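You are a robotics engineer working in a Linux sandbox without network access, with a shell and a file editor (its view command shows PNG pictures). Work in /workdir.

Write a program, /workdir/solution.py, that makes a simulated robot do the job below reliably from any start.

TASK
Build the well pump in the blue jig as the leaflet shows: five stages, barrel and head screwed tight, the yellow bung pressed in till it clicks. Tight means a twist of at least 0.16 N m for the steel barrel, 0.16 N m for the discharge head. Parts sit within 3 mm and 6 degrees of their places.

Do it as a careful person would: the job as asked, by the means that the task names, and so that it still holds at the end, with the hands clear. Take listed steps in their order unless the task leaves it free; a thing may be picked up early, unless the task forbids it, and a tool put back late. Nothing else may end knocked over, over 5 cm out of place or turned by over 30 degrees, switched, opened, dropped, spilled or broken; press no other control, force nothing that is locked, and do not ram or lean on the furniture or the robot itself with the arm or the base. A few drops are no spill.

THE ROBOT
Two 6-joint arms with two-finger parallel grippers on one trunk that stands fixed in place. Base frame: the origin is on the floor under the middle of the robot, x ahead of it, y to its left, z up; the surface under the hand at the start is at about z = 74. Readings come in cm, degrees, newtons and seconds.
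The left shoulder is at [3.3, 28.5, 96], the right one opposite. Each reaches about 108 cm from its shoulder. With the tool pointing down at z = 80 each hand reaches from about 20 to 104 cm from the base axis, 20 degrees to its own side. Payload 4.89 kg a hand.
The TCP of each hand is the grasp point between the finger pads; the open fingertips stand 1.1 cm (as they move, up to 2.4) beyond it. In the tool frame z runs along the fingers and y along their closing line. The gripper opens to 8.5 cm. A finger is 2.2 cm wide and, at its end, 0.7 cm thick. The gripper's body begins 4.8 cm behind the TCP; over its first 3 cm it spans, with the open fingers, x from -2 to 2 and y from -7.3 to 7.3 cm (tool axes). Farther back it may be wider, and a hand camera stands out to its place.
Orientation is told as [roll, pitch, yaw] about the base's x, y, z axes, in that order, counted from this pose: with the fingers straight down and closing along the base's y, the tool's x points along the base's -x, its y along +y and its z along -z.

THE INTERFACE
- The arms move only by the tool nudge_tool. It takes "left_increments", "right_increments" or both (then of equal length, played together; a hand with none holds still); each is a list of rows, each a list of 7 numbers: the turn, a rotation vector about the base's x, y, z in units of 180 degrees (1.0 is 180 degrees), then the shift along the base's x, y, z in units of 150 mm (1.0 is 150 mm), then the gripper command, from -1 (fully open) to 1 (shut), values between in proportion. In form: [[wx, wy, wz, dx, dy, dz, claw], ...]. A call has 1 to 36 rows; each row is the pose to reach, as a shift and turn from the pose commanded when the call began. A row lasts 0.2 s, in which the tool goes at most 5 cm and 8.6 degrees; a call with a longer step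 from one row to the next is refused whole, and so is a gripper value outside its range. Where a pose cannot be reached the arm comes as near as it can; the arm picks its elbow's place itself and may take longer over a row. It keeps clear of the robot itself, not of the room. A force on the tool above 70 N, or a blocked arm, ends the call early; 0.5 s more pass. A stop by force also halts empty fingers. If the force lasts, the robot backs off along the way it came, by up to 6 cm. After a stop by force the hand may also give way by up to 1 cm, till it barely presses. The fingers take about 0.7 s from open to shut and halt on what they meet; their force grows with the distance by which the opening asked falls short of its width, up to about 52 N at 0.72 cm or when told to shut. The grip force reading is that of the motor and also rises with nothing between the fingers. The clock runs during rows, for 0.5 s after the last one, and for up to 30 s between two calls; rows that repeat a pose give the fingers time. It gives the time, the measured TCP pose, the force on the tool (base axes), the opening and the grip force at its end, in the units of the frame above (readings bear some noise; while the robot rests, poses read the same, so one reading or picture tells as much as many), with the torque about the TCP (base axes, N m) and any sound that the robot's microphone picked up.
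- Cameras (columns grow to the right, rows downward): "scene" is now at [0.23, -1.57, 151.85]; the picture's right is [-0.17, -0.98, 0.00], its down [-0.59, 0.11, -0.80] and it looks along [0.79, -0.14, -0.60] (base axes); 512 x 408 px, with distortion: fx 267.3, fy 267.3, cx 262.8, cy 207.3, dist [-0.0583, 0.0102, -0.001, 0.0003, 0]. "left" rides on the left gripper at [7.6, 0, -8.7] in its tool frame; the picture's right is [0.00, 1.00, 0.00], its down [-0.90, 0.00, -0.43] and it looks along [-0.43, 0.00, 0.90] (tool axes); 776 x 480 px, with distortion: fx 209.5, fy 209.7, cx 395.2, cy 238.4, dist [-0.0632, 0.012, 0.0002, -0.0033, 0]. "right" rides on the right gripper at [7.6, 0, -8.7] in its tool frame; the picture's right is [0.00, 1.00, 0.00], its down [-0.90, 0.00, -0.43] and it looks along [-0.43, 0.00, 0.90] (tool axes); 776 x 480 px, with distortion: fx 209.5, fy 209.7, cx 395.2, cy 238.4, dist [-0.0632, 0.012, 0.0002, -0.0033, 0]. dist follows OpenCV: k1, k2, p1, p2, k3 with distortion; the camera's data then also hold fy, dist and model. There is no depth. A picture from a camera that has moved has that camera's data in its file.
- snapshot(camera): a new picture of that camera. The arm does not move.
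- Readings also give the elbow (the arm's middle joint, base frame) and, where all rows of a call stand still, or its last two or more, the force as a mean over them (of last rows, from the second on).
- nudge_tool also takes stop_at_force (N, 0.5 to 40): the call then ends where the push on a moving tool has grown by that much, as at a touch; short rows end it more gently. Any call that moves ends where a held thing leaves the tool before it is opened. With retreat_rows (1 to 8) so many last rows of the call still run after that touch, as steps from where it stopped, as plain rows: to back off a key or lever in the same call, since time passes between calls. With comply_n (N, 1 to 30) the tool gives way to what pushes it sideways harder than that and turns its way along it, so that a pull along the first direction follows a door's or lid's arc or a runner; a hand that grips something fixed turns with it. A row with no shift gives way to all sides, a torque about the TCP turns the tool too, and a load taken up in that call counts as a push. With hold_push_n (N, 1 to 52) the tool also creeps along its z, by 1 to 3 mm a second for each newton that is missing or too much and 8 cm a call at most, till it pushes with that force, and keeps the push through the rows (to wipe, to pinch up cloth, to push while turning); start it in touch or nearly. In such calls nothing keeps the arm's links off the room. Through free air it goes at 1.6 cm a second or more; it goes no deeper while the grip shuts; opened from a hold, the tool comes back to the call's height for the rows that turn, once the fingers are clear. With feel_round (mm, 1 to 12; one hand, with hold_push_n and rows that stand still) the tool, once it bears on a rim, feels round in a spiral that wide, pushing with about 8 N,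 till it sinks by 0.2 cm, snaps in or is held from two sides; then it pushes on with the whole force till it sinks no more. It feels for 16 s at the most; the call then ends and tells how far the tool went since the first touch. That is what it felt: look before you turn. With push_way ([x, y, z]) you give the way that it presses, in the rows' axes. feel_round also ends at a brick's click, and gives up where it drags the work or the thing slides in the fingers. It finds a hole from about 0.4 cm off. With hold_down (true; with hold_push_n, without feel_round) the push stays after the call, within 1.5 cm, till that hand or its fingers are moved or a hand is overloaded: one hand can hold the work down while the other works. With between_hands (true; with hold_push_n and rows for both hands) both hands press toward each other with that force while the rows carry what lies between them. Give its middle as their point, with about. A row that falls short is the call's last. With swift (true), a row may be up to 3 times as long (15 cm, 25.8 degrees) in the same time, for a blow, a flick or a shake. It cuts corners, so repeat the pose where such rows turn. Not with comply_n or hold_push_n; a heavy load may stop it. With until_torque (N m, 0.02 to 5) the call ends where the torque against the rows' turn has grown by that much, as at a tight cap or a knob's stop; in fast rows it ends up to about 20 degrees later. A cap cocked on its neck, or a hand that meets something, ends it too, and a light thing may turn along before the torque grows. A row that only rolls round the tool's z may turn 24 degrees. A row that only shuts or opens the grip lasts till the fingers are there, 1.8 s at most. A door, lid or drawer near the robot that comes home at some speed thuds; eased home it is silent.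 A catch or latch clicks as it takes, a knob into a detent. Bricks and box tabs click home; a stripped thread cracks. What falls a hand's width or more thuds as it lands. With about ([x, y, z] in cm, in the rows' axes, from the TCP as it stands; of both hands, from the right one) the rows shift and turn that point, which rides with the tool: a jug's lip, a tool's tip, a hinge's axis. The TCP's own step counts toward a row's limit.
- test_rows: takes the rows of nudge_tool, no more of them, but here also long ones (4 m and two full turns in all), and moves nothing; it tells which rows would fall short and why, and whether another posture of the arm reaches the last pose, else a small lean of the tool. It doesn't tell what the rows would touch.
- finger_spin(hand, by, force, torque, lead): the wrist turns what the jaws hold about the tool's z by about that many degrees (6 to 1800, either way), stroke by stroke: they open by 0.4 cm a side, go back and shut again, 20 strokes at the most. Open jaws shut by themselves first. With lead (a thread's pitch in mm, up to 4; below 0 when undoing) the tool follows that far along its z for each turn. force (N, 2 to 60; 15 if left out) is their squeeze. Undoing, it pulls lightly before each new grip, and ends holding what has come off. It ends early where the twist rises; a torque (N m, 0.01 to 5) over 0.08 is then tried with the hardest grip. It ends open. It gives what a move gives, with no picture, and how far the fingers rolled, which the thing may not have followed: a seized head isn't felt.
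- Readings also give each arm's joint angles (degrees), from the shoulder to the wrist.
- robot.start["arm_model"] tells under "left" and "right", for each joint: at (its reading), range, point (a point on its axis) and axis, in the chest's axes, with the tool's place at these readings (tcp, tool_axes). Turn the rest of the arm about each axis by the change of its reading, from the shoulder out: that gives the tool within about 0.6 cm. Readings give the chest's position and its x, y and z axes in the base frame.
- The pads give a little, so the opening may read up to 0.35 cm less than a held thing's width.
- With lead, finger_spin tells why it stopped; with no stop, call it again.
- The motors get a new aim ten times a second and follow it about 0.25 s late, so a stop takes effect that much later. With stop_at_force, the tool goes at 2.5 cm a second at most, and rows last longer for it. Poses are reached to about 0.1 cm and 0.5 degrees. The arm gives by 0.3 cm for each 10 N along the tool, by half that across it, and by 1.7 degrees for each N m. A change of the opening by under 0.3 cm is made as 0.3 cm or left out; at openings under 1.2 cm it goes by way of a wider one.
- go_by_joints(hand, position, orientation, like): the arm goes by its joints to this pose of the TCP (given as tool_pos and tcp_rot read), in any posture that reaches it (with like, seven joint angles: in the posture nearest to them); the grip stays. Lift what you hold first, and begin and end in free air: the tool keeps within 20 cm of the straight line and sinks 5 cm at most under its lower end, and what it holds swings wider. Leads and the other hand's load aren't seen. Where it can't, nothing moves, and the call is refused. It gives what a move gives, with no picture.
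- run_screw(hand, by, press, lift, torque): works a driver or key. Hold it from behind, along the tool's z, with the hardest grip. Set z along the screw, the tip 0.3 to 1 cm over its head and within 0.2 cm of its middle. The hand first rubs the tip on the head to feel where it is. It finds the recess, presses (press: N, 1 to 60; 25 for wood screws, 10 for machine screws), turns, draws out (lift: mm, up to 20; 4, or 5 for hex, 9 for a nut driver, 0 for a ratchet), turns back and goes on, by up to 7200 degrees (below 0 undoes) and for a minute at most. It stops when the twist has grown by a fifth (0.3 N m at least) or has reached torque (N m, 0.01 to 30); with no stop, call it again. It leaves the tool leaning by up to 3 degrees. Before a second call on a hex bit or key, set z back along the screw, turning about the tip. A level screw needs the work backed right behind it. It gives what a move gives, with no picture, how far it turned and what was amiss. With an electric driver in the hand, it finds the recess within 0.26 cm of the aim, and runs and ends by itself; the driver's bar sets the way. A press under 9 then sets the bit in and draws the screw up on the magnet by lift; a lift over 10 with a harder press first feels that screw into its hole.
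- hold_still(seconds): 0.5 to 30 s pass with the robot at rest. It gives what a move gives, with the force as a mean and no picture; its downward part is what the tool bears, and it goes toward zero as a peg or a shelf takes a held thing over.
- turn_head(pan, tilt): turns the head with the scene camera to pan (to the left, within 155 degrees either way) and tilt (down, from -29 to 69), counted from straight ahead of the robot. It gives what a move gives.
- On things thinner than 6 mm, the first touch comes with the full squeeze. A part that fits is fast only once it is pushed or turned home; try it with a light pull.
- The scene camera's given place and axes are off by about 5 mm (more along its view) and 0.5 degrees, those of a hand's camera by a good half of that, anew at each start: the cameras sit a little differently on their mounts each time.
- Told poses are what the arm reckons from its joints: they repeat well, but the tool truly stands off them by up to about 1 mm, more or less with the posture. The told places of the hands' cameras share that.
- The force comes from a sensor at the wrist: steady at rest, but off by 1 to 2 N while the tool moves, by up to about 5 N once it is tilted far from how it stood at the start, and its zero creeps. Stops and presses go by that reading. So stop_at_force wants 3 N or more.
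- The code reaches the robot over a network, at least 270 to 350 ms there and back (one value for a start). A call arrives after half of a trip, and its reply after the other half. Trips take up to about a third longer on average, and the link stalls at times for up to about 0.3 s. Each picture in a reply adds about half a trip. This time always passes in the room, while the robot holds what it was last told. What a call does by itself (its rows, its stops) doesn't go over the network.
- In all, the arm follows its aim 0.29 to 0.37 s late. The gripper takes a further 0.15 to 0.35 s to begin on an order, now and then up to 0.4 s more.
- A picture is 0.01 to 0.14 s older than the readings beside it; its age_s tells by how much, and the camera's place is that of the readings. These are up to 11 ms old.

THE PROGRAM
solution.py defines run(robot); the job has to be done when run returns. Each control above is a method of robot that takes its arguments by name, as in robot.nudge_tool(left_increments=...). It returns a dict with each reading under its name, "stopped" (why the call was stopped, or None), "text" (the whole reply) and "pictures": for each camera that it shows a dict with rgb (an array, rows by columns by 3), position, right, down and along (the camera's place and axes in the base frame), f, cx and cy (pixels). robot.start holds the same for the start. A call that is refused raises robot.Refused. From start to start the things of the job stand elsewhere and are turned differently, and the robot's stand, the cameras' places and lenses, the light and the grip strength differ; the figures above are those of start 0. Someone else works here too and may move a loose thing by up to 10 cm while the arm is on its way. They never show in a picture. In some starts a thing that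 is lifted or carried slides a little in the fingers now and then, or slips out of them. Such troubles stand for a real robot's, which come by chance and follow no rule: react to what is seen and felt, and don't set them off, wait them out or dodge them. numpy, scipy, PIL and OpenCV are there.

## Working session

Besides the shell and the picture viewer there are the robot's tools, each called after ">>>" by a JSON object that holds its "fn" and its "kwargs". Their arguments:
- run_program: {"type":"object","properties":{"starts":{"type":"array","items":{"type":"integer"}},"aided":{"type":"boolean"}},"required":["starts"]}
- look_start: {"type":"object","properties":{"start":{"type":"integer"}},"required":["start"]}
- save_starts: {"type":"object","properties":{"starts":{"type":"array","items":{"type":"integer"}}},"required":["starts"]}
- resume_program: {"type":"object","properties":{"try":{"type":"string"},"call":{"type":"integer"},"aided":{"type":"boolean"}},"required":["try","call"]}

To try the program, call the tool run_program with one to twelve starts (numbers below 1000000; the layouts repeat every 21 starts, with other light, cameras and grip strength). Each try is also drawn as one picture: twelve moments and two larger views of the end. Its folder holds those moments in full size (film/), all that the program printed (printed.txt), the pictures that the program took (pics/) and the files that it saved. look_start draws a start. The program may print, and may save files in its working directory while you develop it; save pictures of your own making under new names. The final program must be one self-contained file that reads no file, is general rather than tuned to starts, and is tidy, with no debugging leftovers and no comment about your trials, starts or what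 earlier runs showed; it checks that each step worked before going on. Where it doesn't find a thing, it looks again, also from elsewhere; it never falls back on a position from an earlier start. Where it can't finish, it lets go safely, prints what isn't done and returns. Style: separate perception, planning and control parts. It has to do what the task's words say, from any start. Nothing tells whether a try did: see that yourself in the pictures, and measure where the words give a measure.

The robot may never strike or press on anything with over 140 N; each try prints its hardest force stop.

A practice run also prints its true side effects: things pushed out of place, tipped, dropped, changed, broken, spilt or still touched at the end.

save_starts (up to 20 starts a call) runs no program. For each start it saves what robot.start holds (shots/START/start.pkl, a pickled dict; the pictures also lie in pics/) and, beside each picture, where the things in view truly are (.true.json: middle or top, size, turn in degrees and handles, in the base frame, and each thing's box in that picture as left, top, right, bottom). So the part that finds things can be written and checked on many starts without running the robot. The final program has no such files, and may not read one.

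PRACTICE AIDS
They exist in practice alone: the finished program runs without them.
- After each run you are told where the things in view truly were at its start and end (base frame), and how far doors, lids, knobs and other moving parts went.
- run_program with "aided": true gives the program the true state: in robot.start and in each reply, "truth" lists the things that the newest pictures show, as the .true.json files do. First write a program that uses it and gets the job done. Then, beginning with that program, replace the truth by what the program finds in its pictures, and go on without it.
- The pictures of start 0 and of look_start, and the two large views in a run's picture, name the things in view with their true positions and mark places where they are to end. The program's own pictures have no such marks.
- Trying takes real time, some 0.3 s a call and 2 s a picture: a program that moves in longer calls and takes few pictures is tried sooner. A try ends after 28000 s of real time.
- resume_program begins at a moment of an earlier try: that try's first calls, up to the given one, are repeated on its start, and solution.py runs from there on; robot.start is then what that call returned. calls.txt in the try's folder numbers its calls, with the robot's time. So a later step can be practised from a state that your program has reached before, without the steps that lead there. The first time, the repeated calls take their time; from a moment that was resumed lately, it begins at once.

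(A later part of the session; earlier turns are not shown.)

View /workdir/tmp/a.png

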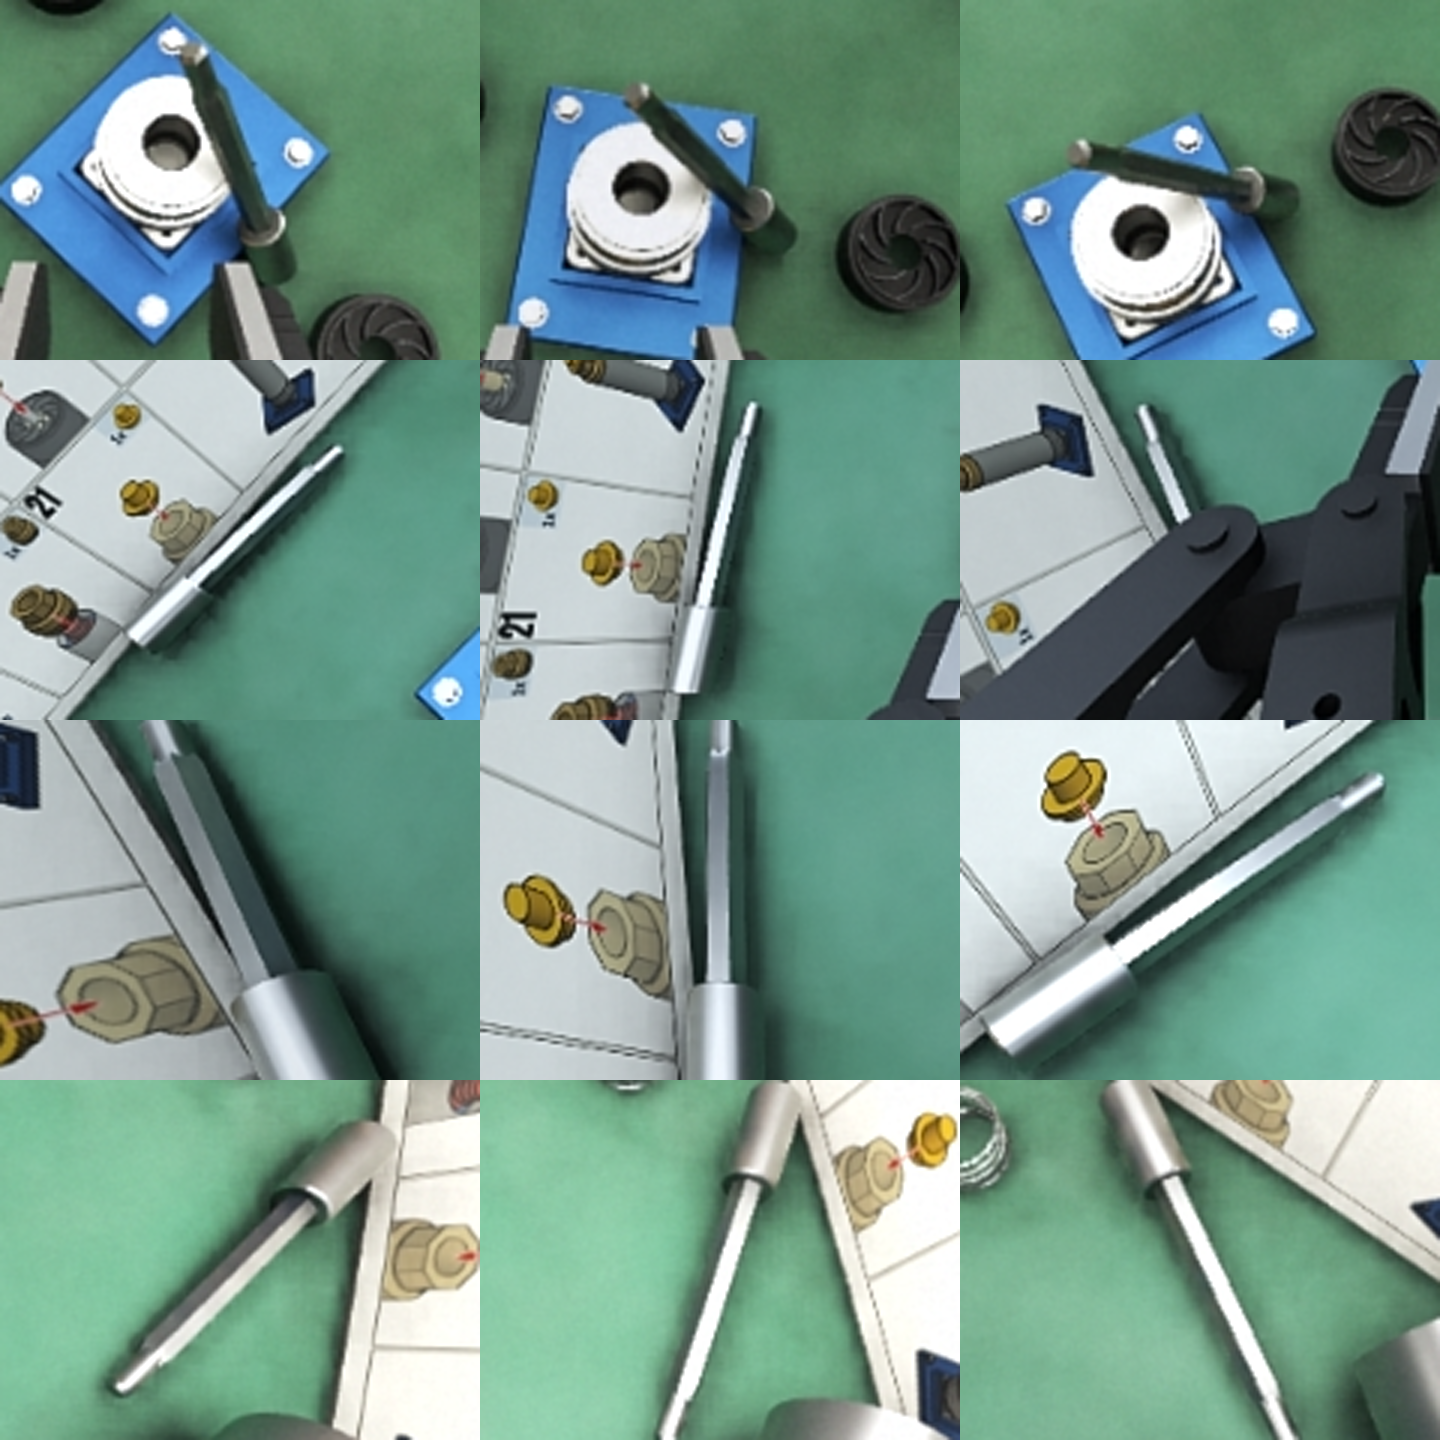

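```bash
cd /workdir && ls && wc -l src/* && cmp solution.py tmp/pump_030.py && echo same && grep -n "def measure_on_axis" -A45 src/c4_scene.py
```

```text
__pycache__
build.sh
data
dev.py
geo.py
kin.py
kinds_pickle.py
mkdev.sh
pics
pump.py
runs
shots
solution.py
src
start0
tmp
   139 src/a_base.py
   256 src/b_shapes.py
   169 src/c1_view.py
   101 src/c2_detect.py
   188 src/c3_fit.py
   148 src/c3b_shadow.py
   213 src/c4_scene.py
    92 src/d_kin.py
   385 src/e_plan.py
   101 src/f_arm.py
   311 src/g_cell.py
   298 src/h_build.py
  2401 total
same
```

```bash
cd /workdir && cat src/g_cell.py
```

```text
class Workcell:
    """Both arms at the bench: looking round, going about and taking things up."""
    MOST_REGRIPS = 3
    PARK = (52.0, 50.0, 104.0)
    SURVEY = (((72, 44, 97), 180, 0), ((72, 16, 97), 180, 0), ((84, 16, 97), 180, -18), ((86, 44, 97), 180, -18),
              ((78, 44, 99), 100, 10), ((94, 46, 97), 20, 38), ((93, 14, 97), 35, 38))
    JIG_VIEWS = (((-4, 0, 98), 35, 30), ((-1, 0, 88), 55, 45), ((-1, 0, 84), 35, 35), ((-1, 0, 84), 85, 35),
                 ((-4, 3, 97), 85, 30), ((-9, 8, 92), 120, 15), ((-9, 4, 88), 180, -15))

    def __init__(self, robot):
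        self.arms = {hand: Arm(robot, hand) for hand in ("left", "right")}
        self.kins = {hand: arm.kin for hand, arm in self.arms.items()}
        self.jig_seen = {}
        self.scene = None
        self.regrips = 0

    @staticmethod
    def mirrored(arm, place, inward, lean, origin=np.zeros(3)):
        """A pose that is given for the left arm, on this arm's side."""
        return Pose(origin + np.array(place, float) * [1, -arm.kin.inward, 1], leaning(arm.kin.inward * inward, lean))

    def look_round(self):
        """Finds the jig, calibrates both cameras on it and takes stock of the bench."""
        views = {hand: [] for hand in self.arms}
        for arm in self.arms.values():
            self.swing(arm, self.mirrored(arm, self.PARK, 180, 0))
        for hand, arm in self.arms.items():
            for spot in self.SURVEY:
                self.swing(arm, arm.kin.raised(self.mirrored(arm, *spot), 0.0))
                if spot[2] != 10:
                    views[hand].append(arm.look())
            jig = self.find_jig(sum(views.values(), []))
            close = []
            for spot in self.JIG_VIEWS:
                self.swing(arm, arm.kin.raised(self.mirrored(arm, *spot, jig.pos * [1, 1, 0]), 0.0))
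                close.append(arm.look())
            arm.mount, self.jig_seen[hand] = calibrate(close, jig)
            for view in views[hand]:
                view.set_mount(arm.mount)
            self.swing(arm, arm.kin.raised(arm.aim, 100.0))
            self.swing(arm, self.mirrored(arm, self.PARK, 180, 0))
        self.scene = Scene(sum(views.values(), []), self.jig_seen["left"])

    @staticmethod
    def find_jig(views):
        found = BenchMap(views, Scene.LOW, Scene.HIGH).candidates(JIG)
        if not found:
            raise Trouble("the jig was not found")
        return found[0].pose

    @staticmethod
    def swing(arm, goal):
        arm.follow(arm.kin.swing(arm.aim, goal))

    def travel(self, arm, goal):
        """Goes to the goal by a way that is clear of all that is known, with the other arm parked."""
        self.park(self.arms[OTHER_HAND[arm.hand]])
        self.go(arm, goal)

    def go(self, arm, goal, *more_obstacles):
        obstacles = np.vstack([self.scene.obstacles(), *more_obstacles])
        for leg in Clearance(arm.kin, obstacles, arm.gap, arm.load).route(arm.aim, goal):
            arm.follow(leg)

    def park(self, arm):
        goal = self.mirrored(arm, (55.0, 48.0, 98.0), 50, 35)
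        if np.linalg.norm(arm.aim.pos - goal.pos) > 8.0:
            self.go(arm, goal)

    def look_from(self, arm, place, swings, back):
        """Takes views from several sides, with the fingertips at the place's height and that far back from it."""
        clearance, views = Clearance(arm.kin, self.scene.obstacles(), arm.gap), []
        for swing in swings:
            pose = viewpoint(clearance, place, swing, back)
            if clearance.at(pose) > 1.0:
                self.travel(arm, pose)
                views.append(arm.look())
        return views or [arm.look()]

    def overlook(self, arm, place):
        """Rises clear of all that may lie there, and takes views of a place from above."""
        top = max(self.scene.pump_top() + 4.0, BENCH + 17.0, place[2] + 2.0)
        self.travel(arm, arm.kin.raised(arm.aim, top))
        return self.look_from(arm, place * LEVEL + UP * top, (20.0, 55.0, 90.0), 7.0)

    def locate(self, arm, kind, place, views=None):
        """Looks round a place for a missing thing from above, and then again from close by. Returns whether it is there."""
        thing = self.scene.search(kind, views or self.overlook(arm, place), place)
        if thing is None:
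            return False
        arm = min(self.arms.values(), key=lambda a: np.linalg.norm(thing.middle - a.kin.base) - 25.0 * (a is arm))
        views = self.look_from(arm, thing.middle * LEVEL + UP * (thing.top + 4.5), (105.0, 60.0, 16.0), 10.0)
        self.scene.things.remove(thing)
        return self.scene.search(kind, views, thing.middle, 9.0) is not None

    def search_bench(self, kind):
        """Looks over the whole bench for a missing thing, and then closely at whatever may be it."""
        views, scene = [], self.scene
        for arm in self.arms.values():
            arm.open_on_the_way(arm.FULL_GAP)
            for spot in self.SURVEY:
                self.travel(arm, arm.kin.raised(self.mirrored(arm, *spot), scene.pump_top() + 7))
                views.append(arm.look())
        bench = BenchMap(views, Scene.LOW, Scene.HIGH)
        scene.take_stock(bench)
        for place in () if scene.choice_of(kind) else Silhouettes(kind, bench, scene).places():
            if self.locate(self.arms["left" if place[1] > 0 else "right"], kind, place):
                break
        if not scene.choice_of(kind):
            raise Trouble(f"the {kind.name} was not found")

    def sight(self, arm, thing):
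        """Looks at a thing on the bench. Returns the view, or None if the thing is no longer there."""
        view = arm.look()
        self.scene.update(view, thing)
        return view if thing in self.scene.things else None

    def inspect(self, arm, grasp):
        """Measures the thing and its turn from close by. Returns whether it is still there."""
        thing, views = grasp.thing, []
        if thing.tumbled or (self.scene.is_in_pump(thing) and not thing.kind.flats):
            return True
        for pose in viewing_poses(arm.kin, self.scene, grasp):
            self.travel(arm, pose)
            views.append(self.sight(arm, thing))
            if views[-1] is None:
                return False
        thing.pose = keyed(thing.kind, views, thing.pose)
        return True

    def take(self, kind, choose):
        """Puts down what is held, and takes up a thing of this kind by the grasp that choose(hands, things) gives.

        Returns the arm, or None if there is no grasp.
        """
        for arm in self.arms.values():
            if arm.load:
                self.put_down(arm)
        for _ in range(6):
            if not self.scene.choice_of(kind):
                self.search_bench(kind)
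            grasp = choose(list(self.arms), self.scene.choice_of(kind))
            if grasp is None:
                return None
            arm, thing = self.arms[grasp.hand], grasp.thing
            arm.open_on_the_way(grasp.load.opening)
            if self.inspect(arm, grasp):
                grasp = choose([arm.hand], [thing])
                if grasp and self.grip(arm, grasp):
                    return arm
            if thing.tumbled:
                self.scene.things.remove(thing)
                self.locate(arm, kind, thing.middle)
        raise Trouble(f"the {kind.name} could not be taken up")

    def grip(self, arm, grasp):
        """Comes down on a thing, shuts the fingers and lifts it, unless it is in the pump. Returns whether it is held."""
        scene, thing, kind = self.scene, grasp.thing, grasp.thing.kind
        self.travel(arm, grasp.tool.shifted(UP * grasp.approach(scene)))
        if self.sight(arm, thing) is None:
            return False
        above = grasp.tool.shifted(UP * grasp.approach(scene))
        arm.move(above)
        arm.feel(grasp.tool, 0.4, 6.0)
        if arm.aim.pos[2] > grasp.tool.pos[2] + (0.7 if thing.tumbled else 0.35) or not self.shut(arm, grasp):
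            scene.missed.append(grasp.tool)
            arm.set_gap(grasp.load.opening)
            arm.move(above)
            return False
        arm.rest()
        in_tool = arm.measured.inverse() @ thing.pose if thing.standing else grasp.load.in_tool
        scene.things.remove(thing)
        self.count_as_held(arm, Load(kind, in_tool, arm.gap if thing.tumbled else kind.grip_width, not thing.tumbled))
        if not scene.is_in_pump(thing):
            on_pump = thing.tumbled and scene.off_axis(thing.middle) < kind.radius + 3.0
            rise = max(4.0 if kind is SHAFT else 2.5, on_pump * scene.pump_top() + 1.0 - thing.solid()[:, 2].min())
            arm.move(arm.aim.shifted(UP * rise), 0.7)
            if thing.standing:
                self.check_hold(arm, with_key=kind is not HOUSING)
        return True

    def shut(self, arm, grasp):
        """Shuts the fingers. Returns whether the opening shows that they hold the thing as planned."""
        thing, kind = grasp.thing, grasp.thing.kind
        if kind is SHAFT and thing.standing:
            return self.shut_on_flats(arm, grasp)
        arm.set_gap(0.0)
        if thing.tumbled:
            return arm.gap > 0.6 * kind.grip_width
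        return kind.grip_width - 0.5 < arm.gap < grasp.load.width + 0.25

    @staticmethod
    def shut_on_flats(arm, grasp):
        """Shuts the fingers on the shaft from one side after another, till the opening shows them on its flats."""
        straight, shaft = arm.aim, grasp.thing
        for twist in (0.0, 20.0, -20.0, 10.0):
            if twist:
                arm.set_gap(grasp.load.opening)
                arm.move(straight.turned(turn(UP, twist), shaft.pose.pos))
            arm.set_gap(0.0)
            if -0.2 < arm.gap - SHAFT.grip_width < 0.03:
                shaft.pose = upright(shaft.pose.pos, azimuth_of(arm.aim.axis))
                return True
        return False

    @staticmethod
    def measure_hold(arm, with_key):
        """Corrects the load's pose by a new view. Returns the view and whether it shows the load about as it was."""
        view, kind = arm.look(), arm.load.kind
        pose = measure_held(kind, view, arm.part)
        if pose is not None:
            arm.load.in_tool = view.tool.inverse() @ (keyed(kind, [view], pose) if with_key else pose)
        return view.past([Thing(kind, arm.part).solid()]), pose is not None

    def check_hold(self, arm, with_key=False, retreat=None):
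        """Looks at how the load sits in the fingers; in doubt, again from the retreat, where the pump is not behind it.

        Returns the view, in which the load hides what is behind it.
        """
        view, sits = self.measure_hold(arm, with_key)
        if sits or self.regrips >= self.MOST_REGRIPS:
            return view
        load, start = arm.load, arm.aim
        sag = load.kind.height - load.kind.grip[1]
        arm.move(start.shifted(UP * sag), 0.7)
        if retreat:
            arm.move(retreat.shifted(UP * sag))
            if self.measure_hold(arm, with_key)[1]:
                arm.move(start, 1.0)
                return view
        self.regrips += 1
        load.measured, load.sag = False, sag
        raise Slid(f"the {load.kind.name} has slid in the fingers")

    def count_as_held(self, arm, load):
        arm.load = load
        self.scene.held.append(load.kind)

    def count_as_released(self, arm):
        """Returns the load that the hand had."""
        load, arm.load = arm.load, None
        self.scene.held.remove(load.kind)
        return load

    def let_go(self, arm):
        arm.set_gap(self.count_as_released(arm).opening)

    def put_down(self, arm):
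        """Puts the load on a free spot of the bench: on its foot if the hold allows it, else on its side or its head."""
        load, kind, scene = arm.load, arm.load.kind, self.scene
        poses = (place_to_put(arm.kin, scene, load, arm.part.pos, tip) for tip in (0.0, 90.0, 180.0))
        pose = next(filter(None, poses), None)
        if pose is None:
            raise Trouble(f"no room to put the {kind.name} down")
        goal = load.tool_for(pose)
        self.travel(arm, goal.shifted(UP * (3.0 + load.sag)))
        arm.move(goal.shifted(UP * (1.2 + load.sag)))
        arm.feel(goal.shifted(-UP * 1.5), 0.15, 5.0)
        thing = Thing(kind, pose.shifted((arm.part.pos - pose.pos) * LEVEL))
        self.let_go(arm)
        arm.move(arm.aim.shifted(-arm.aim.axis * 6.0), 1.0)
        if load.measured and (thing.standing or kind is BARREL):
            scene.things.append(thing)
        else:
            self.locate(arm, kind, thing.middle)

    def hand_over(self, giver):
        """Lets the other hand take the load by its top, if it can. Returns the arm that holds it then."""
        taker = self.arms[OTHER_HAND[giver.hand]]
        plan = handover(giver.kin, taker.kin, self.scene, giver.load)
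        if plan is None:
            return giver
        part, hold = plan
        self.travel(giver, giver.load.tool_for(part))
        giver.rest()
        tool, away = hold.tool_for(giver.part), giver.part.axis * HANDOVER_GAP
        taker.open_on_the_way(hold.opening)
        self.go(taker, tool.shifted(away), giver.aim.apply(hand_points(giver.gap)))
        taker.feel(tool, 0.3, 6.0)
        taker.set_gap(0.0)
        if abs(taker.gap - hold.width) > 0.5:
            taker.set_gap(hold.opening)
            taker.move(tool.shifted(away), 1.0)
            return giver
        self.let_go(giver)
        self.count_as_held(taker, hold)
        giver.move(giver.aim.shifted(-away), 1.0)
        return taker

    def bring_out(self, kind, only=None):
        """Takes a thing of this kind that does not stand, or stands where it is awkward, and puts it down in the open."""
        def choose(hands, things):
            return grasp_for_righting(self.kins, hands, self.scene, [thing for thing in things if only in (None, thing)])

        arm = self.take(kind, choose)
        if arm is None:
            raise Trouble(f"no way to take the {kind.name}")
        self.put_down(self.hand_over(arm) if arm.load.lean > 90.0 and not kind.is_long else arm)

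    def fetch(self, step, key):
        """Takes up the step's part such that it can go into the pump. Returns the arm."""
        def choose(hands, things):
            kins = {hand: self.kins[hand] for hand in hands}
            return grasp_for_fitting(kins, self.scene, [thing for thing in things if thing.standing], step, key)

        for _ in range(6):
            arm = self.take(step.kind, choose)
            if arm:
                return arm
            self.bring_out(step.kind)
        raise Trouble(f"no way to take the {step.kind.name}")
```

```bash
cd /workdir && cat src/c4_scene.py
```

```text
def best_views(views, thing, count=2):
    """The views that show the thing wholly, from near and from steeply above."""
    def merit(view):
        toward = view.camera.pos - thing.middle
        return view.sees(view.project(thing.surface())).mean() ** 3 * unit(toward)[2] ** 2 / np.linalg.norm(toward)

    return sorted(views, key=merit, reverse=True)[:count]


def confirm(thing, views, reach=0.7):
    """Measures a thing on the bench by its edges; the score falls where they are missing."""
    def fit(view):
        if thing.standing:
            fits = [fit_part(kind, [view], thing.pose, [1, 1, 0, 0, 0, 0], search) for search in (0.0, reach)]
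        else:
            fits = [fit_lying(kind, [view], thing.pose.turned(turn(UP, angle), thing.middle), reach) for angle in (0, -6, 6)]
        return max(fits, key=lambda found: found[1])

    kind = thing.kind
    if thing.tumbled or not kind.edges:
        return thing
    poses, supports = zip(*map(fit, best_views(views, thing)))
    return replace(thing, pose=poses[np.argmax(supports)], score=thing.score * float(ramp(np.array(supports), 0.3, 0.65).mean()))


class Scene:
    """What is known of the bench: the loose things, the jig with the pump in it, and the furniture behind."""
    LOW, HIGH = np.array([55.0, -78.0]), np.array([120.0, 78.0])
    LEAFLET_SLOPE, REACH = 0.5, 108.0

    def __init__(self, views, jig):
        self.jig = Thing(JIG, Pose(np.r_[jig.pos[:2], BENCH], jig.rot))
        self.things, self.pump, self.held = [], [], []
        self.missed = []  # tool poses at which a grip has failed
        bench = BenchMap(views, self.LOW, self.HIGH)
        furniture = bench.furniture()
        self.room_map = ndimage.distance_transform_edt(~furniture) * bench.CELL
        self.walls = self._walls(bench, furniture)
        rims = cv2.findContours((self.room_map > 0.8).astype(np.uint8), cv2.RETR_EXTERNAL, cv2.CHAIN_APPROX_NONE)[0]
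        self.mat = np.minimum(bench.cells[tuple(max(rims, key=cv2.contourArea)[:, 0, ::-1].T)], [self.REACH, np.inf, np.inf])
        self.take_stock(bench)

    def _walls(self, bench, furniture):
        """Points on the cartons, which rise straight up, and on the leaflet, which leans back."""
        brown = np.max([bench.layer(index, "brass", 0.0)[0] for index in range(len(bench.views))], 0)
        brown = ndimage.uniform_filter(brown * furniture, (15, 25)) / (ndimage.uniform_filter(furniture * 1.0, (15, 25)) + 1e-3)
        points = []
        for column in range(0, furniture.shape[1], 4):
            covered = np.flatnonzero(furniture[:, column] & (bench.cells[:, column, 0] > self.jig.pose.pos[0]))
            if len(covered) and bench.cells[covered[0], column, 0] > self.jig.pose.pos[0] + JIG.radius:
                foot = bench.cells[covered[0], column]
                slope = 0.0 if brown[covered[0], column] > 0.6 else self.LEAFLET_SLOPE
                points += [foot + [slope * z + depth, 0, z] for z in np.arange(0, 26, 1.5) for depth in (0, 4)]
        return np.array(points).reshape(-1, 3)

    def room(self, places):
        """How far places on the mat are from its end or from the furniture."""
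        cells = np.clip(np.round((places[..., :2] - self.LOW) / BenchMap.CELL), 0, np.array(self.room_map.shape) - 1)
        return self.room_map[tuple(np.moveaxis(cells.astype(int), -1, 0))]

    def mat_in(self, view):
        """A mask of the pixels that look at the mat and not at the furniture on it."""
        mask = cv2.fillPoly(np.zeros(view.clear.shape, np.uint8), [view.project(self.mat).round().astype(np.int32)], 1)
        for pixel, distance in zip(view.project(self.walls), np.linalg.norm(self.walls - view.camera.pos, axis=1)):
            cv2.circle(mask, (int(pixel[0]), int(pixel[1])), math.ceil(1.8 * view.focal[0] / distance), 0, -1)
        return mask

    def off_axis(self, place):
        """How far a place is from the pump's axis."""
        return np.linalg.norm((place - self.jig.pose.pos)[:2])

    def is_in_pump(self, thing):
        return thing.standing and self.off_axis(thing.pose.pos) < 1.2

    def is_free(self, thing):
        others = self.things + [self.jig]
        return (self.room(thing.middle) > 0.6 * thing.kind.radius
                and all(thing.distance(o) > 0.7 * (thing.kind.radius + o.kind.radius) for o in others))

    def missing(self, kind):
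        """How many things of this kind are neither known on the bench nor in a hand nor in the pump."""
        return kind.count - sum(thing.kind is kind for thing in self.things + self.pump) - self.held.count(kind)

    def fallen_shafts(self, bench):
        """Yields the places at which several views agree that the shaft has landed upright: on mat, jig or pump."""
        for rise in (0.0, JIG_FLOOR, JIG_FLOOR + JIG_WALL, self.pump_top() - BENCH) if len(bench.views) > 1 else ():
            for thing in bench.candidates(SHAFT, 0.15, rise):
                if self.off_axis(thing.middle) < JIG.radius if rise else self.is_free(thing):
                    freedom = [0.4, 0.4, 0.4 * (rise > 0), 0, 0, 0]
                    pose, support = fit_part(SHAFT, best_views(bench.views, thing, 3), thing.pose, freedom, 0.0)
                    if support > 0.7:
                        yield Thing(SHAFT, pose, support * math.sqrt(thing.score))

    def candidates(self, kind, bench):
        """Where a thing of this kind may be: at free places that the map shows, or, for the shaft, in its stand."""
        if kind is not SHAFT:
            return [thing for thing in bench.candidates(kind, 0.15) if self.is_free(thing)]
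        stands = [thing.pose for thing in self.things if thing.kind is STAND]
        return [*(Thing(SHAFT, pose.shifted(UP * SHAFT_IN_STAND)) for pose in stands), *self.fallen_shafts(bench)]

    def take_stock(self, bench, least=0.17):
        """Adds the missing things that the map shows standing, the most distinct kinds first."""
        for kind in filter(self.missing, LOOSE_KINDS):
            found = [confirm(thing, bench.views) for thing in self.candidates(kind, bench)]
            for thing in sorted(found, key=lambda t: -t.score):
                if thing.score > least and self.missing(kind) and (kind is SHAFT or self.is_free(thing)):
                    self.things.append(thing)

    def review(self, views, place):
        """Checks the things near a place: notes shifts, and forgets those in whose stead there is bare mat.

        Returns the others that are not seen as they were.
        """
        bare, doubtful = [colour_classes(view)["bench"] * view.clear for view in views], []
        for thing in [t for t in self.things if np.linalg.norm((t.middle - place)[:2]) < 20 and not self.is_in_pump(t)]:
            share = np.mean([view.read(mat, view.project(thing.surface())).mean() for view, mat in zip(views, bare)])
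            seen = confirm(replace(thing, score=1.0), views, 1.0)
            if share > 0.7 and (seen.score < 0.3 or thing.tumbled):
                self.things.remove(thing)
            elif seen.score < 0.3:
                doubtful.append(thing)
            elif seen.score > 0.7 and np.linalg.norm(seen.middle - thing.middle) > 0.4:
                thing.pose = seen.pose
        return doubtful

    def update(self, view, target):
        """Measures the target anew and forgets what has gone; then looks near by for what is missing."""
        if target.tumbled or self.is_in_pump(target):
            return
        seen = confirm(replace(target, score=1.0), [view], 1.0)
        bench = BenchMap([view], target.middle[:2] - 20, target.middle[:2] + 20)
        if seen.score > 0.5:
            target.pose = seen.pose
        else:
            self.things = [t for t in self.things if not (t is target or (target.kind is SHAFT and t.distance(target) < 2))]
            if target.kind is not SHAFT and Silhouettes(target.kind, bench, self).score(target.pose) > 0.6:
                self.things.append(target)
        self.review([view], target.middle)
        self.take_stock(bench, 0.4)

    def search(self, kind, views, place, reach=20.0):
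        """Adds the missing thing of this kind that lies round a place, and the neighbours that it has knocked aside.

        Returns the thing, or None.
        """
        bench, before = BenchMap(views, place[:2] - reach, place[:2] + reach), list(self.things)
        doubtful = [thing for thing in self.review(views, place) if thing.kind is not kind]
        gone = [thing for thing in before if thing not in self.things]
        self.things = [thing for thing in self.things if thing not in doubtful]
        self.take_stock(bench, 0.4)
        for thing in doubtful:
            self.things += [thing] * (self.missing(thing.kind) > 0)
        found = [thing for thing in self.things if thing.kind is kind and thing not in before]
        if self.missing(kind) and len(found) <= sum(thing.kind is kind for thing in gone):
            found += self.add_tumbled(kind, bench, 0.3)
        for thing in gone:
            if thing.kind is not kind and self.missing(thing.kind):
                self.add_tumbled(thing.kind, bench, 0.6)
        for thing in found:
            self.settle_side(thing, views)
        return found[-1] if found else None

    def settle_side(self, thing, views):
        """Decides which end of a fallen thing is up, which its silhouette hardly tells.

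        A disc that may be propped on a neighbour counts as face up till it has been brought into the open.
        """
        kind = thing.kind
        face_up = thing.pose if thing.pose.axis[2] > 0 else thing.pose @ kind.flip
        if kind in REVERSIBLE or (kind.is_flat and face_up.tilt < 45.0):
            thing.pose = face_up
        if kind not in REVERSIBLE and not kind.is_long and face_up.tilt < 1.0:
            if shows_top(kind, views, face_up):
                thing.pose = face_up
            else:
                thing.tumbled = True
                nearest = np.linalg.norm((self.obstacles(without=thing) - thing.middle)[:, :2], axis=1).min()
                thing.pose = face_up @ kind.flip if nearest > kind.radius + 0.3 else thing.pose

    def add_tumbled(self, kind, bench, least):
        """Adds a thing of this kind that the map shows lying in any way. Returns it in a list, which may be empty."""
        thing = Silhouettes(kind, bench, self).find()
        found = [thing] if thing and thing.score > least and self.room(thing.middle) > 0.5 else []
        self.things += found
        return found

    def choice_of(self, kind):
        """The things of this kind from which to take the next; one that has gone astray comes first."""
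        things = [thing for thing in self.things if thing.kind is kind]
        return [thing for thing in things if not thing.standing or self.is_in_pump(thing)] or things

    def pump_top(self):
        return max((t.pose.pos[2] + t.kind.height for t in self.pump), default=POCKET_FLOOR + POCKET_DEPTH)

    def foreseen(self, count):
        """The scene as it will be when that many steps are done."""
        later, used_up = copy.copy(self), {step.kind for step in STEPS} - {step.kind for step in STEPS[count:]}
        later.things = [thing for thing in self.things if thing.kind not in used_up]
        later.pump = [Thing(step.kind, self.jig.pose.shifted(UP * (POCKET_FLOOR - BENCH + step.seat))) for step in STEPS[:count]]
        return later

    def obstacles(self, without=None, with_pump=True, with_walls=True):
        jig = Outline.join([Outline.polygon(rectangle(*JIG_PLATE, JIG_FLOOR + 0.5), BLUE, 18, 0.0),
                            Outline.polygon(rectangle(JIG_POCKET + 0.6, JIG_POCKET + 0.6, JIG_FLOOR + JIG_WALL), BLUE)])
        solid = [thing.surface() for thing in self.things + self.pump * with_pump if thing is not without]
        return np.vstack([self.walls] * with_walls + [self.jig.pose.apply(jig.points)] + solid)

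    def free_spots(self, near):
        """Places on the mat with room all round, the best first."""
        spots = np.array([[x, y, BENCH] for x in np.arange(68.0, 95.0, 2.0) for y in np.arange(-50.0, 51.0, 2.0)])
        room = np.minimum(cKDTree(self.obstacles()[:, :2]).query(spots[:, :2])[0], self.room(spots))
        cost = 0.15 * np.linalg.norm((spots - near)[:, :2], axis=1) - np.minimum(room, 12.0) + 0.1 * np.abs(spots[:, 0] - 82)
        return [spots[k] for k in np.argsort(cost) if room[k] > 5.0]
```

```bash
cd /workdir && cat src/h_build.py
```

```text
class Screwing:
    """Turns a part that rests on its thread, stroke by stroke. Angles count from the first grip, anticlockwise."""
    TIGHT = 0.5
    FULL_TURN = 360.0 * THREAD_LENGTH / THREAD_LEAD

    def __init__(self, arm, scene):
        self.arm, self.kind, self.axis = arm, arm.load.kind, arm.part.pos
        self.gap = self.kind.grip_width + 1.3
        self.grip = arm.measured.shifted(-UP * 0.25)
        self.low, self.high = turning_range(arm.kin, scene, self.grip, self.axis, self.gap)
        self.turned = 0.0

    @property
    def angle(self):
        return turn_vector(self.arm.aim.rot @ self.grip.rot.T)[2]

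    def arc(self, goal, step):
        start = self.angle
        angles = np.linspace(start, goal, max(1, math.ceil(abs(goal - start) / step)) + 1)[1:]
        return [self.grip.turned(turn(UP, angle), self.axis) for angle in angles]

    def turn_to(self, goal, step, **options):
        """Returns whether the thread ended the turn early."""
        start = self.angle
        stopped = self.arm.play(self.arc(goal, step), **options)
        self.turned += start - self.angle
        return bool(stopped)

    def take_back(self):
        """Grips the part anew, as far back as the arm reaches and the part's flats allow."""
        room = self.high + 1.5 - self.angle
        back = room - room % self.kind.flats if self.kind.flats else room
        if back > 5.0:
            self.arm.change_grip(self.gap, self.arc(self.angle + back, 8.0))
        if abs(self.arm.gap - self.kind.grip_width) > 0.4:
            raise Trouble(f"the fingers lost the {self.kind.name} while screwing it")

    def tighten(self):
        """Goes on by small steps while the thread resists. Returns the twist that it reached."""
        slack, twist = self.arm.twist(self.axis), 0.0
        for count in range(30):
            if twist > self.TIGHT or self.angle < self.low - 2.0 or (count > 4 and twist < 0.1):
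                break
            self.turn_to(self.angle - 0.7, 0.7)
            twist = self.arm.twist(self.axis) - slack
        return twist

    def run(self):
        """Screws the part home. Returns the twist at the end, in N m, or zero if it never came tight."""
        self.arm.move(self.grip, 0.15)
        for _ in range(70):
            span = self.high - self.low
            if span < (self.kind.flats or 20.0) or self.turned > self.FULL_TURN + 720:
                break
            goal = self.low + (span % self.kind.flats / 2 if self.kind.flats else 0.0)
            ending = self.turned + self.angle - goal > self.FULL_TURN - 40
            step, torque = (1.5, 0.25) if ending else (7.5 if self.turned else 3.0, 0.35)
            if goal < self.angle - 1.0 and self.turn_to(goal, step, until_torque=torque):
                twist = self.tighten()
                if twist > self.TIGHT:
                    return twist
            self.take_back()
        return 0.0


class Builder:
    """Goes through the leaflet's steps."""
    BESIDE = 10.0

    def __init__(self, robot):
        self.cell = Workcell(robot)
        self.hexagon = 0.0

    @property
    def scene(self):
        return self.cell.scene

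    def key_for(self, step):
        return self.hexagon if step.kind is IMPELLER else self.scene.jig.pose.yaw

    def on_axis(self, arm, height, yaw=0.0):
        """The upright pose on the jig's axis, as this arm reckons it."""
        return upright(self.cell.jig_seen[arm.hand].pos * LEVEL + UP * height, yaw)

    def find_guide(self, arm, step, views):
        """Where the part stands by which this step's is aimed; if it is not seen, it is looked at from a bit higher."""
        known = self.on_axis(arm, max(thing.pose.pos[2] for thing in self.scene.pump if thing.kind is step.guide))
        guide = measure(step.guide, views, known, [0.4, 0.4, 0.15, 0, 0, 0], 0.6)
        if guide is None:
            arm.move(arm.aim.shifted(UP * 2.0 - heading(azimuth_of(arm.aim.axis)) * 3.0))
            guide = measure(step.guide, [self.cell.check_hold(arm)], known, [0.4, 0.4, 0.4, 0, 0, 0], 0.9)
        return guide or known

    def line_up(self, arm, step):
        """Carries the load low to the pump's side, raises it and sets it over the pump."""
        cell, kind = self.cell, step.kind
        yaws = fitting_yaws(arm.kin, self.scene, arm.load, step, self.key_for(step))
        if not yaws:
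            raise Trouble(f"no way to bring the {kind.name} into the pump")
        top, yaw = self.scene.pump_top(), yaws[0][1]
        guide, back = self.on_axis(arm, top + 1.0, yaw), -heading(yaw + arm.load.way)
        beside = arm.load.tool_for(guide.shifted(back * self.BESIDE))
        cell.travel(arm, staging_pose(arm.kin, self.scene, arm.load, beside))
        cell.travel(arm, beside)
        views = [cell.check_hold(arm, with_key=kind in (IMPELLER, HEAD))]
        if step.guide is not JIG:
            arm.move(arm.load.tool_for(guide.shifted(back * (kind.radius + min(step.guide.radius, 2.8) + 0.3))))
            guide = self.find_guide(arm, step, views + [cell.check_hold(arm, retreat=beside)])
        for _ in range(3):
            arm.move(arm.load.tool_for(upright(guide.pos * LEVEL + UP * (top + 0.5), yaw)), 1.0)
            if kind is SPRING:  # over the poppet, its wire cannot be told from the poppet's edges
                break
            view = cell.check_hold(arm, retreat=beside)
            if step.guide is SHAFT:
                guide = measure(SHAFT, [view], guide, [0.2, 0.2, 0, 0, 0, 0], 0.15) or guide
            if np.linalg.norm((arm.part.pos - guide.pos)[:2]) < 0.05:
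                break

    def lower(self, arm, step):
        """Brings the load down the pump's axis and pushes it in. Returns how far it stays short."""
        slant = np.zeros(3)
        if step.kind in (IMPELLER, BARREL):
            slant = (arm.part.pos - self.cell.jig_seen[arm.hand].pos) * LEVEL / (SHAFT.height - 2.0)
        for height, pace in ((self.scene.pump_top() - 1.2, 0.12), (step.entered + 1.1, 0.3), (step.entered - 0.5, 0.12)):
            depth = arm.part.pos[2] - max(height, step.entered - 0.5)
            if depth > 0.2 and arm.feel(arm.aim.shifted(-(UP + slant) * depth), pace):
                break
        return self.push(arm, step, slant)

    @staticmethod
    def push(arm, step, slant=0.0):
        """Pushes the load down with the step's force. Returns how far it stays short."""
        left = max(arm.part.pos[2] - step.entered, 0.0)
        shift = (UP + slant * left / (left + 3.0)) * (left + 0.3 + 0.065 * step.push)
        arm.feel(arm.aim.shifted(-shift), 0.3 if left > 1.0 else 0.12, step.push)
        return arm.part.pos[2] - step.entered

    def work_in(self, arm, step):
        """Feels round, and turns a keyed part to and fro, till it sinks. Returns how far it stays short."""
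        arm.play([arm.aim] * 3, hold_push_n=max(step.push, 10.0), push_way=[0, 0, -1], feel_round=3)
        arm.rest()
        left = self.push(arm, step)
        for angle in (4.0, -8.0, 12.0, -16.0) if step.key else ():
            if left < 0.5:
                break
            raised = arm.aim.shifted(UP * 0.15)
            arm.follow([raised] + line(raised, raised.turned(turn(UP, angle), arm.part.pos), swing=2.0))
            left = self.push(arm, step)
        return left

    @staticmethod
    def press(arm, slack, is_home):
        """Presses harder and harder, up to 56 N over the slack reading, till the load is home. Returns whether it is."""
        for _ in range(25):
            if is_home() or arm.force[2] - slack > 56.0:
                break
            arm.move(arm.aim.shifted(-UP * 0.45), 0.15)
        arm.move(arm.aim.shifted(UP * (arm.measured.pos[2] - arm.aim.pos[2])), 0.5)
        return is_home()

    def screw(self, arm):
        """Screws the load down. Returns whether it came tight."""
        screwing = Screwing(arm, self.scene)
        load = self.cell.count_as_released(arm)
        twist = screwing.run()
        self.cell.count_as_held(arm, load)
        if twist:
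            print(f"The {load.kind.name} is tightened with {twist:.2f} N m after {screwing.turned / 360:.2f} turns.")
        return twist > 0

    def withdraw(self, arm, slack):
        """Draws the load gently up out of the pump, unless the pump hangs on to it."""
        start = arm.measured
        arm.move(start.shifted(UP * 0.6), 0.15)
        clear = arm.aim.shifted(UP * max(self.scene.pump_top() + 1.0 - arm.part.pos[2], 0.1))
        if arm.force[2] < slack - 9.0 or arm.feel(clear, 0.3, 7.0):
            arm.move(start, 0.3)
            raise Trouble(f"the {arm.load.kind.name} is stuck in the pump")

    def fit(self, arm, step):
        """Puts the load into the pump. Returns whether it went in; if not, it is drawn out again."""
        kind = step.kind
        if self.scene.off_axis(arm.part.pos) > 1.2:
            self.line_up(arm, step)
        slack, clicks = arm.force[2], arm.clicks
        left = self.lower(arm, step)
        if left > 0.2:
            left = self.work_in(arm, step)
        if left > 0.3 and step.seat + left < step.tight_below:
            self.press(arm, slack, lambda: arm.part.pos[2] < step.entered + 0.15)
        elif left > 0.45:
            self.withdraw(arm, slack)
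            return False
        if kind is BUNG and not self.press(arm, slack, lambda: arm.clicks > clicks):
            raise Trouble("the yellow bung did not click")
        if step.catch == THREAD_LENGTH and (left < -0.3 or not self.screw(arm)):
            print(f"The {kind.name} does not meet its thread.")
            self.withdraw(arm, slack)
            arm.load = arm.load.flipped() if kind in REVERSIBLE else arm.load
            return False
        if kind in (SHAFT, IMPELLER):
            self.hexagon = arm.part.yaw
        return True

    def release(self, arm, step):
        """Lets go, draws back and looks at the part from above and from the side. Returns whether it is seen to sit."""
        kind, back = step.kind, -heading(azimuth_of(arm.aim.axis))
        seat = upright(arm.part.pos * LEVEL + UP * (POCKET_FLOOR + step.seat))
        self.cell.let_go(arm)
        arm.move(arm.aim.shifted(UP * (1.0 if kind is SHAFT else kind.height - kind.grip[1] + 0.9)), 1.0)
        views = [arm.look()]
        arm.move(arm.aim.shifted(back * 8.0), 1.5)
        views.append(arm.look())
        return sits_at(measure(kind, views, seat, [0.3, 0.3, 0.6, 4, 4, 0], 0.5), seat) and shows_colour(kind, views, seat)

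    def trace(self, arm, step, place, was_home):
        """Looks round a place for the step's part and notes where it is. Returns whether it is out of its place."""
        kind, scene = step.kind, self.scene
        missing, seat = scene.missing(kind), self.on_axis(arm, step.entered, self.key_for(step))
        views = self.cell.overlook(arm, place)
        pose = measure_on_axis(kind, views, seat, scene.pump_top()) if scene.off_axis(place) < 4.0 else None
        if pose is None:
            self.cell.locate(arm, kind, place, views)
        elif not (was_home and sits_at(pose, seat)):
            height = pose.pos[2] if pose.pos[2] > step.entered + 0.4 else step.entered
            scene.things.append(Thing(kind, upright(pose.pos * LEVEL + UP * height, seat.yaw)))
        return scene.missing(kind) < missing

    def do(self, step):
        """Fits the step's part. One that falls, or is seen out of its place, is traced and fitted again."""
        doubted, self.cell.regrips = False, 0
        for _ in range(10):
            try:
                arm = self.cell.fetch(step, self.key_for(step))
                if not self.fit(arm, step):
                    continue
                top = arm.part.apply(UP * step.kind.height)
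                if self.release(arm, step) or step.catch or doubted or not self.trace(arm, step, top, True):
                    self.scene.pump.append(Thing(step.kind, self.on_axis(arm, POCKET_FLOOR + step.seat)))
                    return
                doubted = True
                print(f"The {step.kind.name} is not in its place.")
            except Slid as slid:
                print(f"Taking a part anew: {slid}.")
            except Dropped as drop:
                print(f"Looking for a part: {drop}.")
                top = drop.arm.part.apply(UP * step.kind.height)
                self.cell.let_go(drop.arm)
                self.trace(drop.arm, step, top, False)
        raise Trouble(f"the {step.kind.name} did not go into the pump")

    def make_way(self):
        """Brings into the open, while they can still be reached, the parts that the growing pump would shut in."""
        for thing in shut_in(self.cell.kins, self.scene):
            try:
                self.cell.bring_out(thing.kind, thing)
            except Dropped as drop:
                place, kind = drop.arm.part.pos, drop.arm.load.kind
                self.cell.let_go(drop.arm)
                self.cell.locate(drop.arm, kind, place)
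            except Trouble as trouble:
                print(f"While making way: {trouble}.")

    def build(self):
        self.cell.look_round()
        for step in STEPS:
            self.make_way()
            self.do(step)

    def empty_hand(self, arm):
        """Puts down what the hand holds, or leaves it where it is if it is in the pump."""
        if arm.load and (self.scene.off_axis(arm.part.pos) > 1.2 or arm.part.pos[2] > self.scene.pump_top()):
            self.cell.put_down(arm)
        elif arm.claw > 0.99:
            arm.load = None
            arm.set_gap(arm.gap + 1.5)
            arm.move(arm.aim.shifted(-arm.aim.axis * 7.0), 1.0)

    def finish(self):
        """Takes both hands, empty, away from the work."""
        for action, arm in itertools.product((self.empty_hand, self.cell.park), self.cell.arms.values()):
            try:
                if self.scene:
                    action(arm)
            except (Trouble, arm.robot.Refused) as trouble:
                arm.load = None
                print(f"While clearing the {arm.hand} hand: {trouble}.")


def run(robot):
    builder = Builder(robot)
    try:
        builder.build()
        print("The pump is built.")
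    except (Trouble, robot.Refused) as trouble:
        done = len(builder.scene.pump) if builder.scene else 0
        print(f"Stopped: {trouble}. Not fitted: {', '.join(step.kind.name for step in STEPS[done:])}.")
    builder.finish()
```

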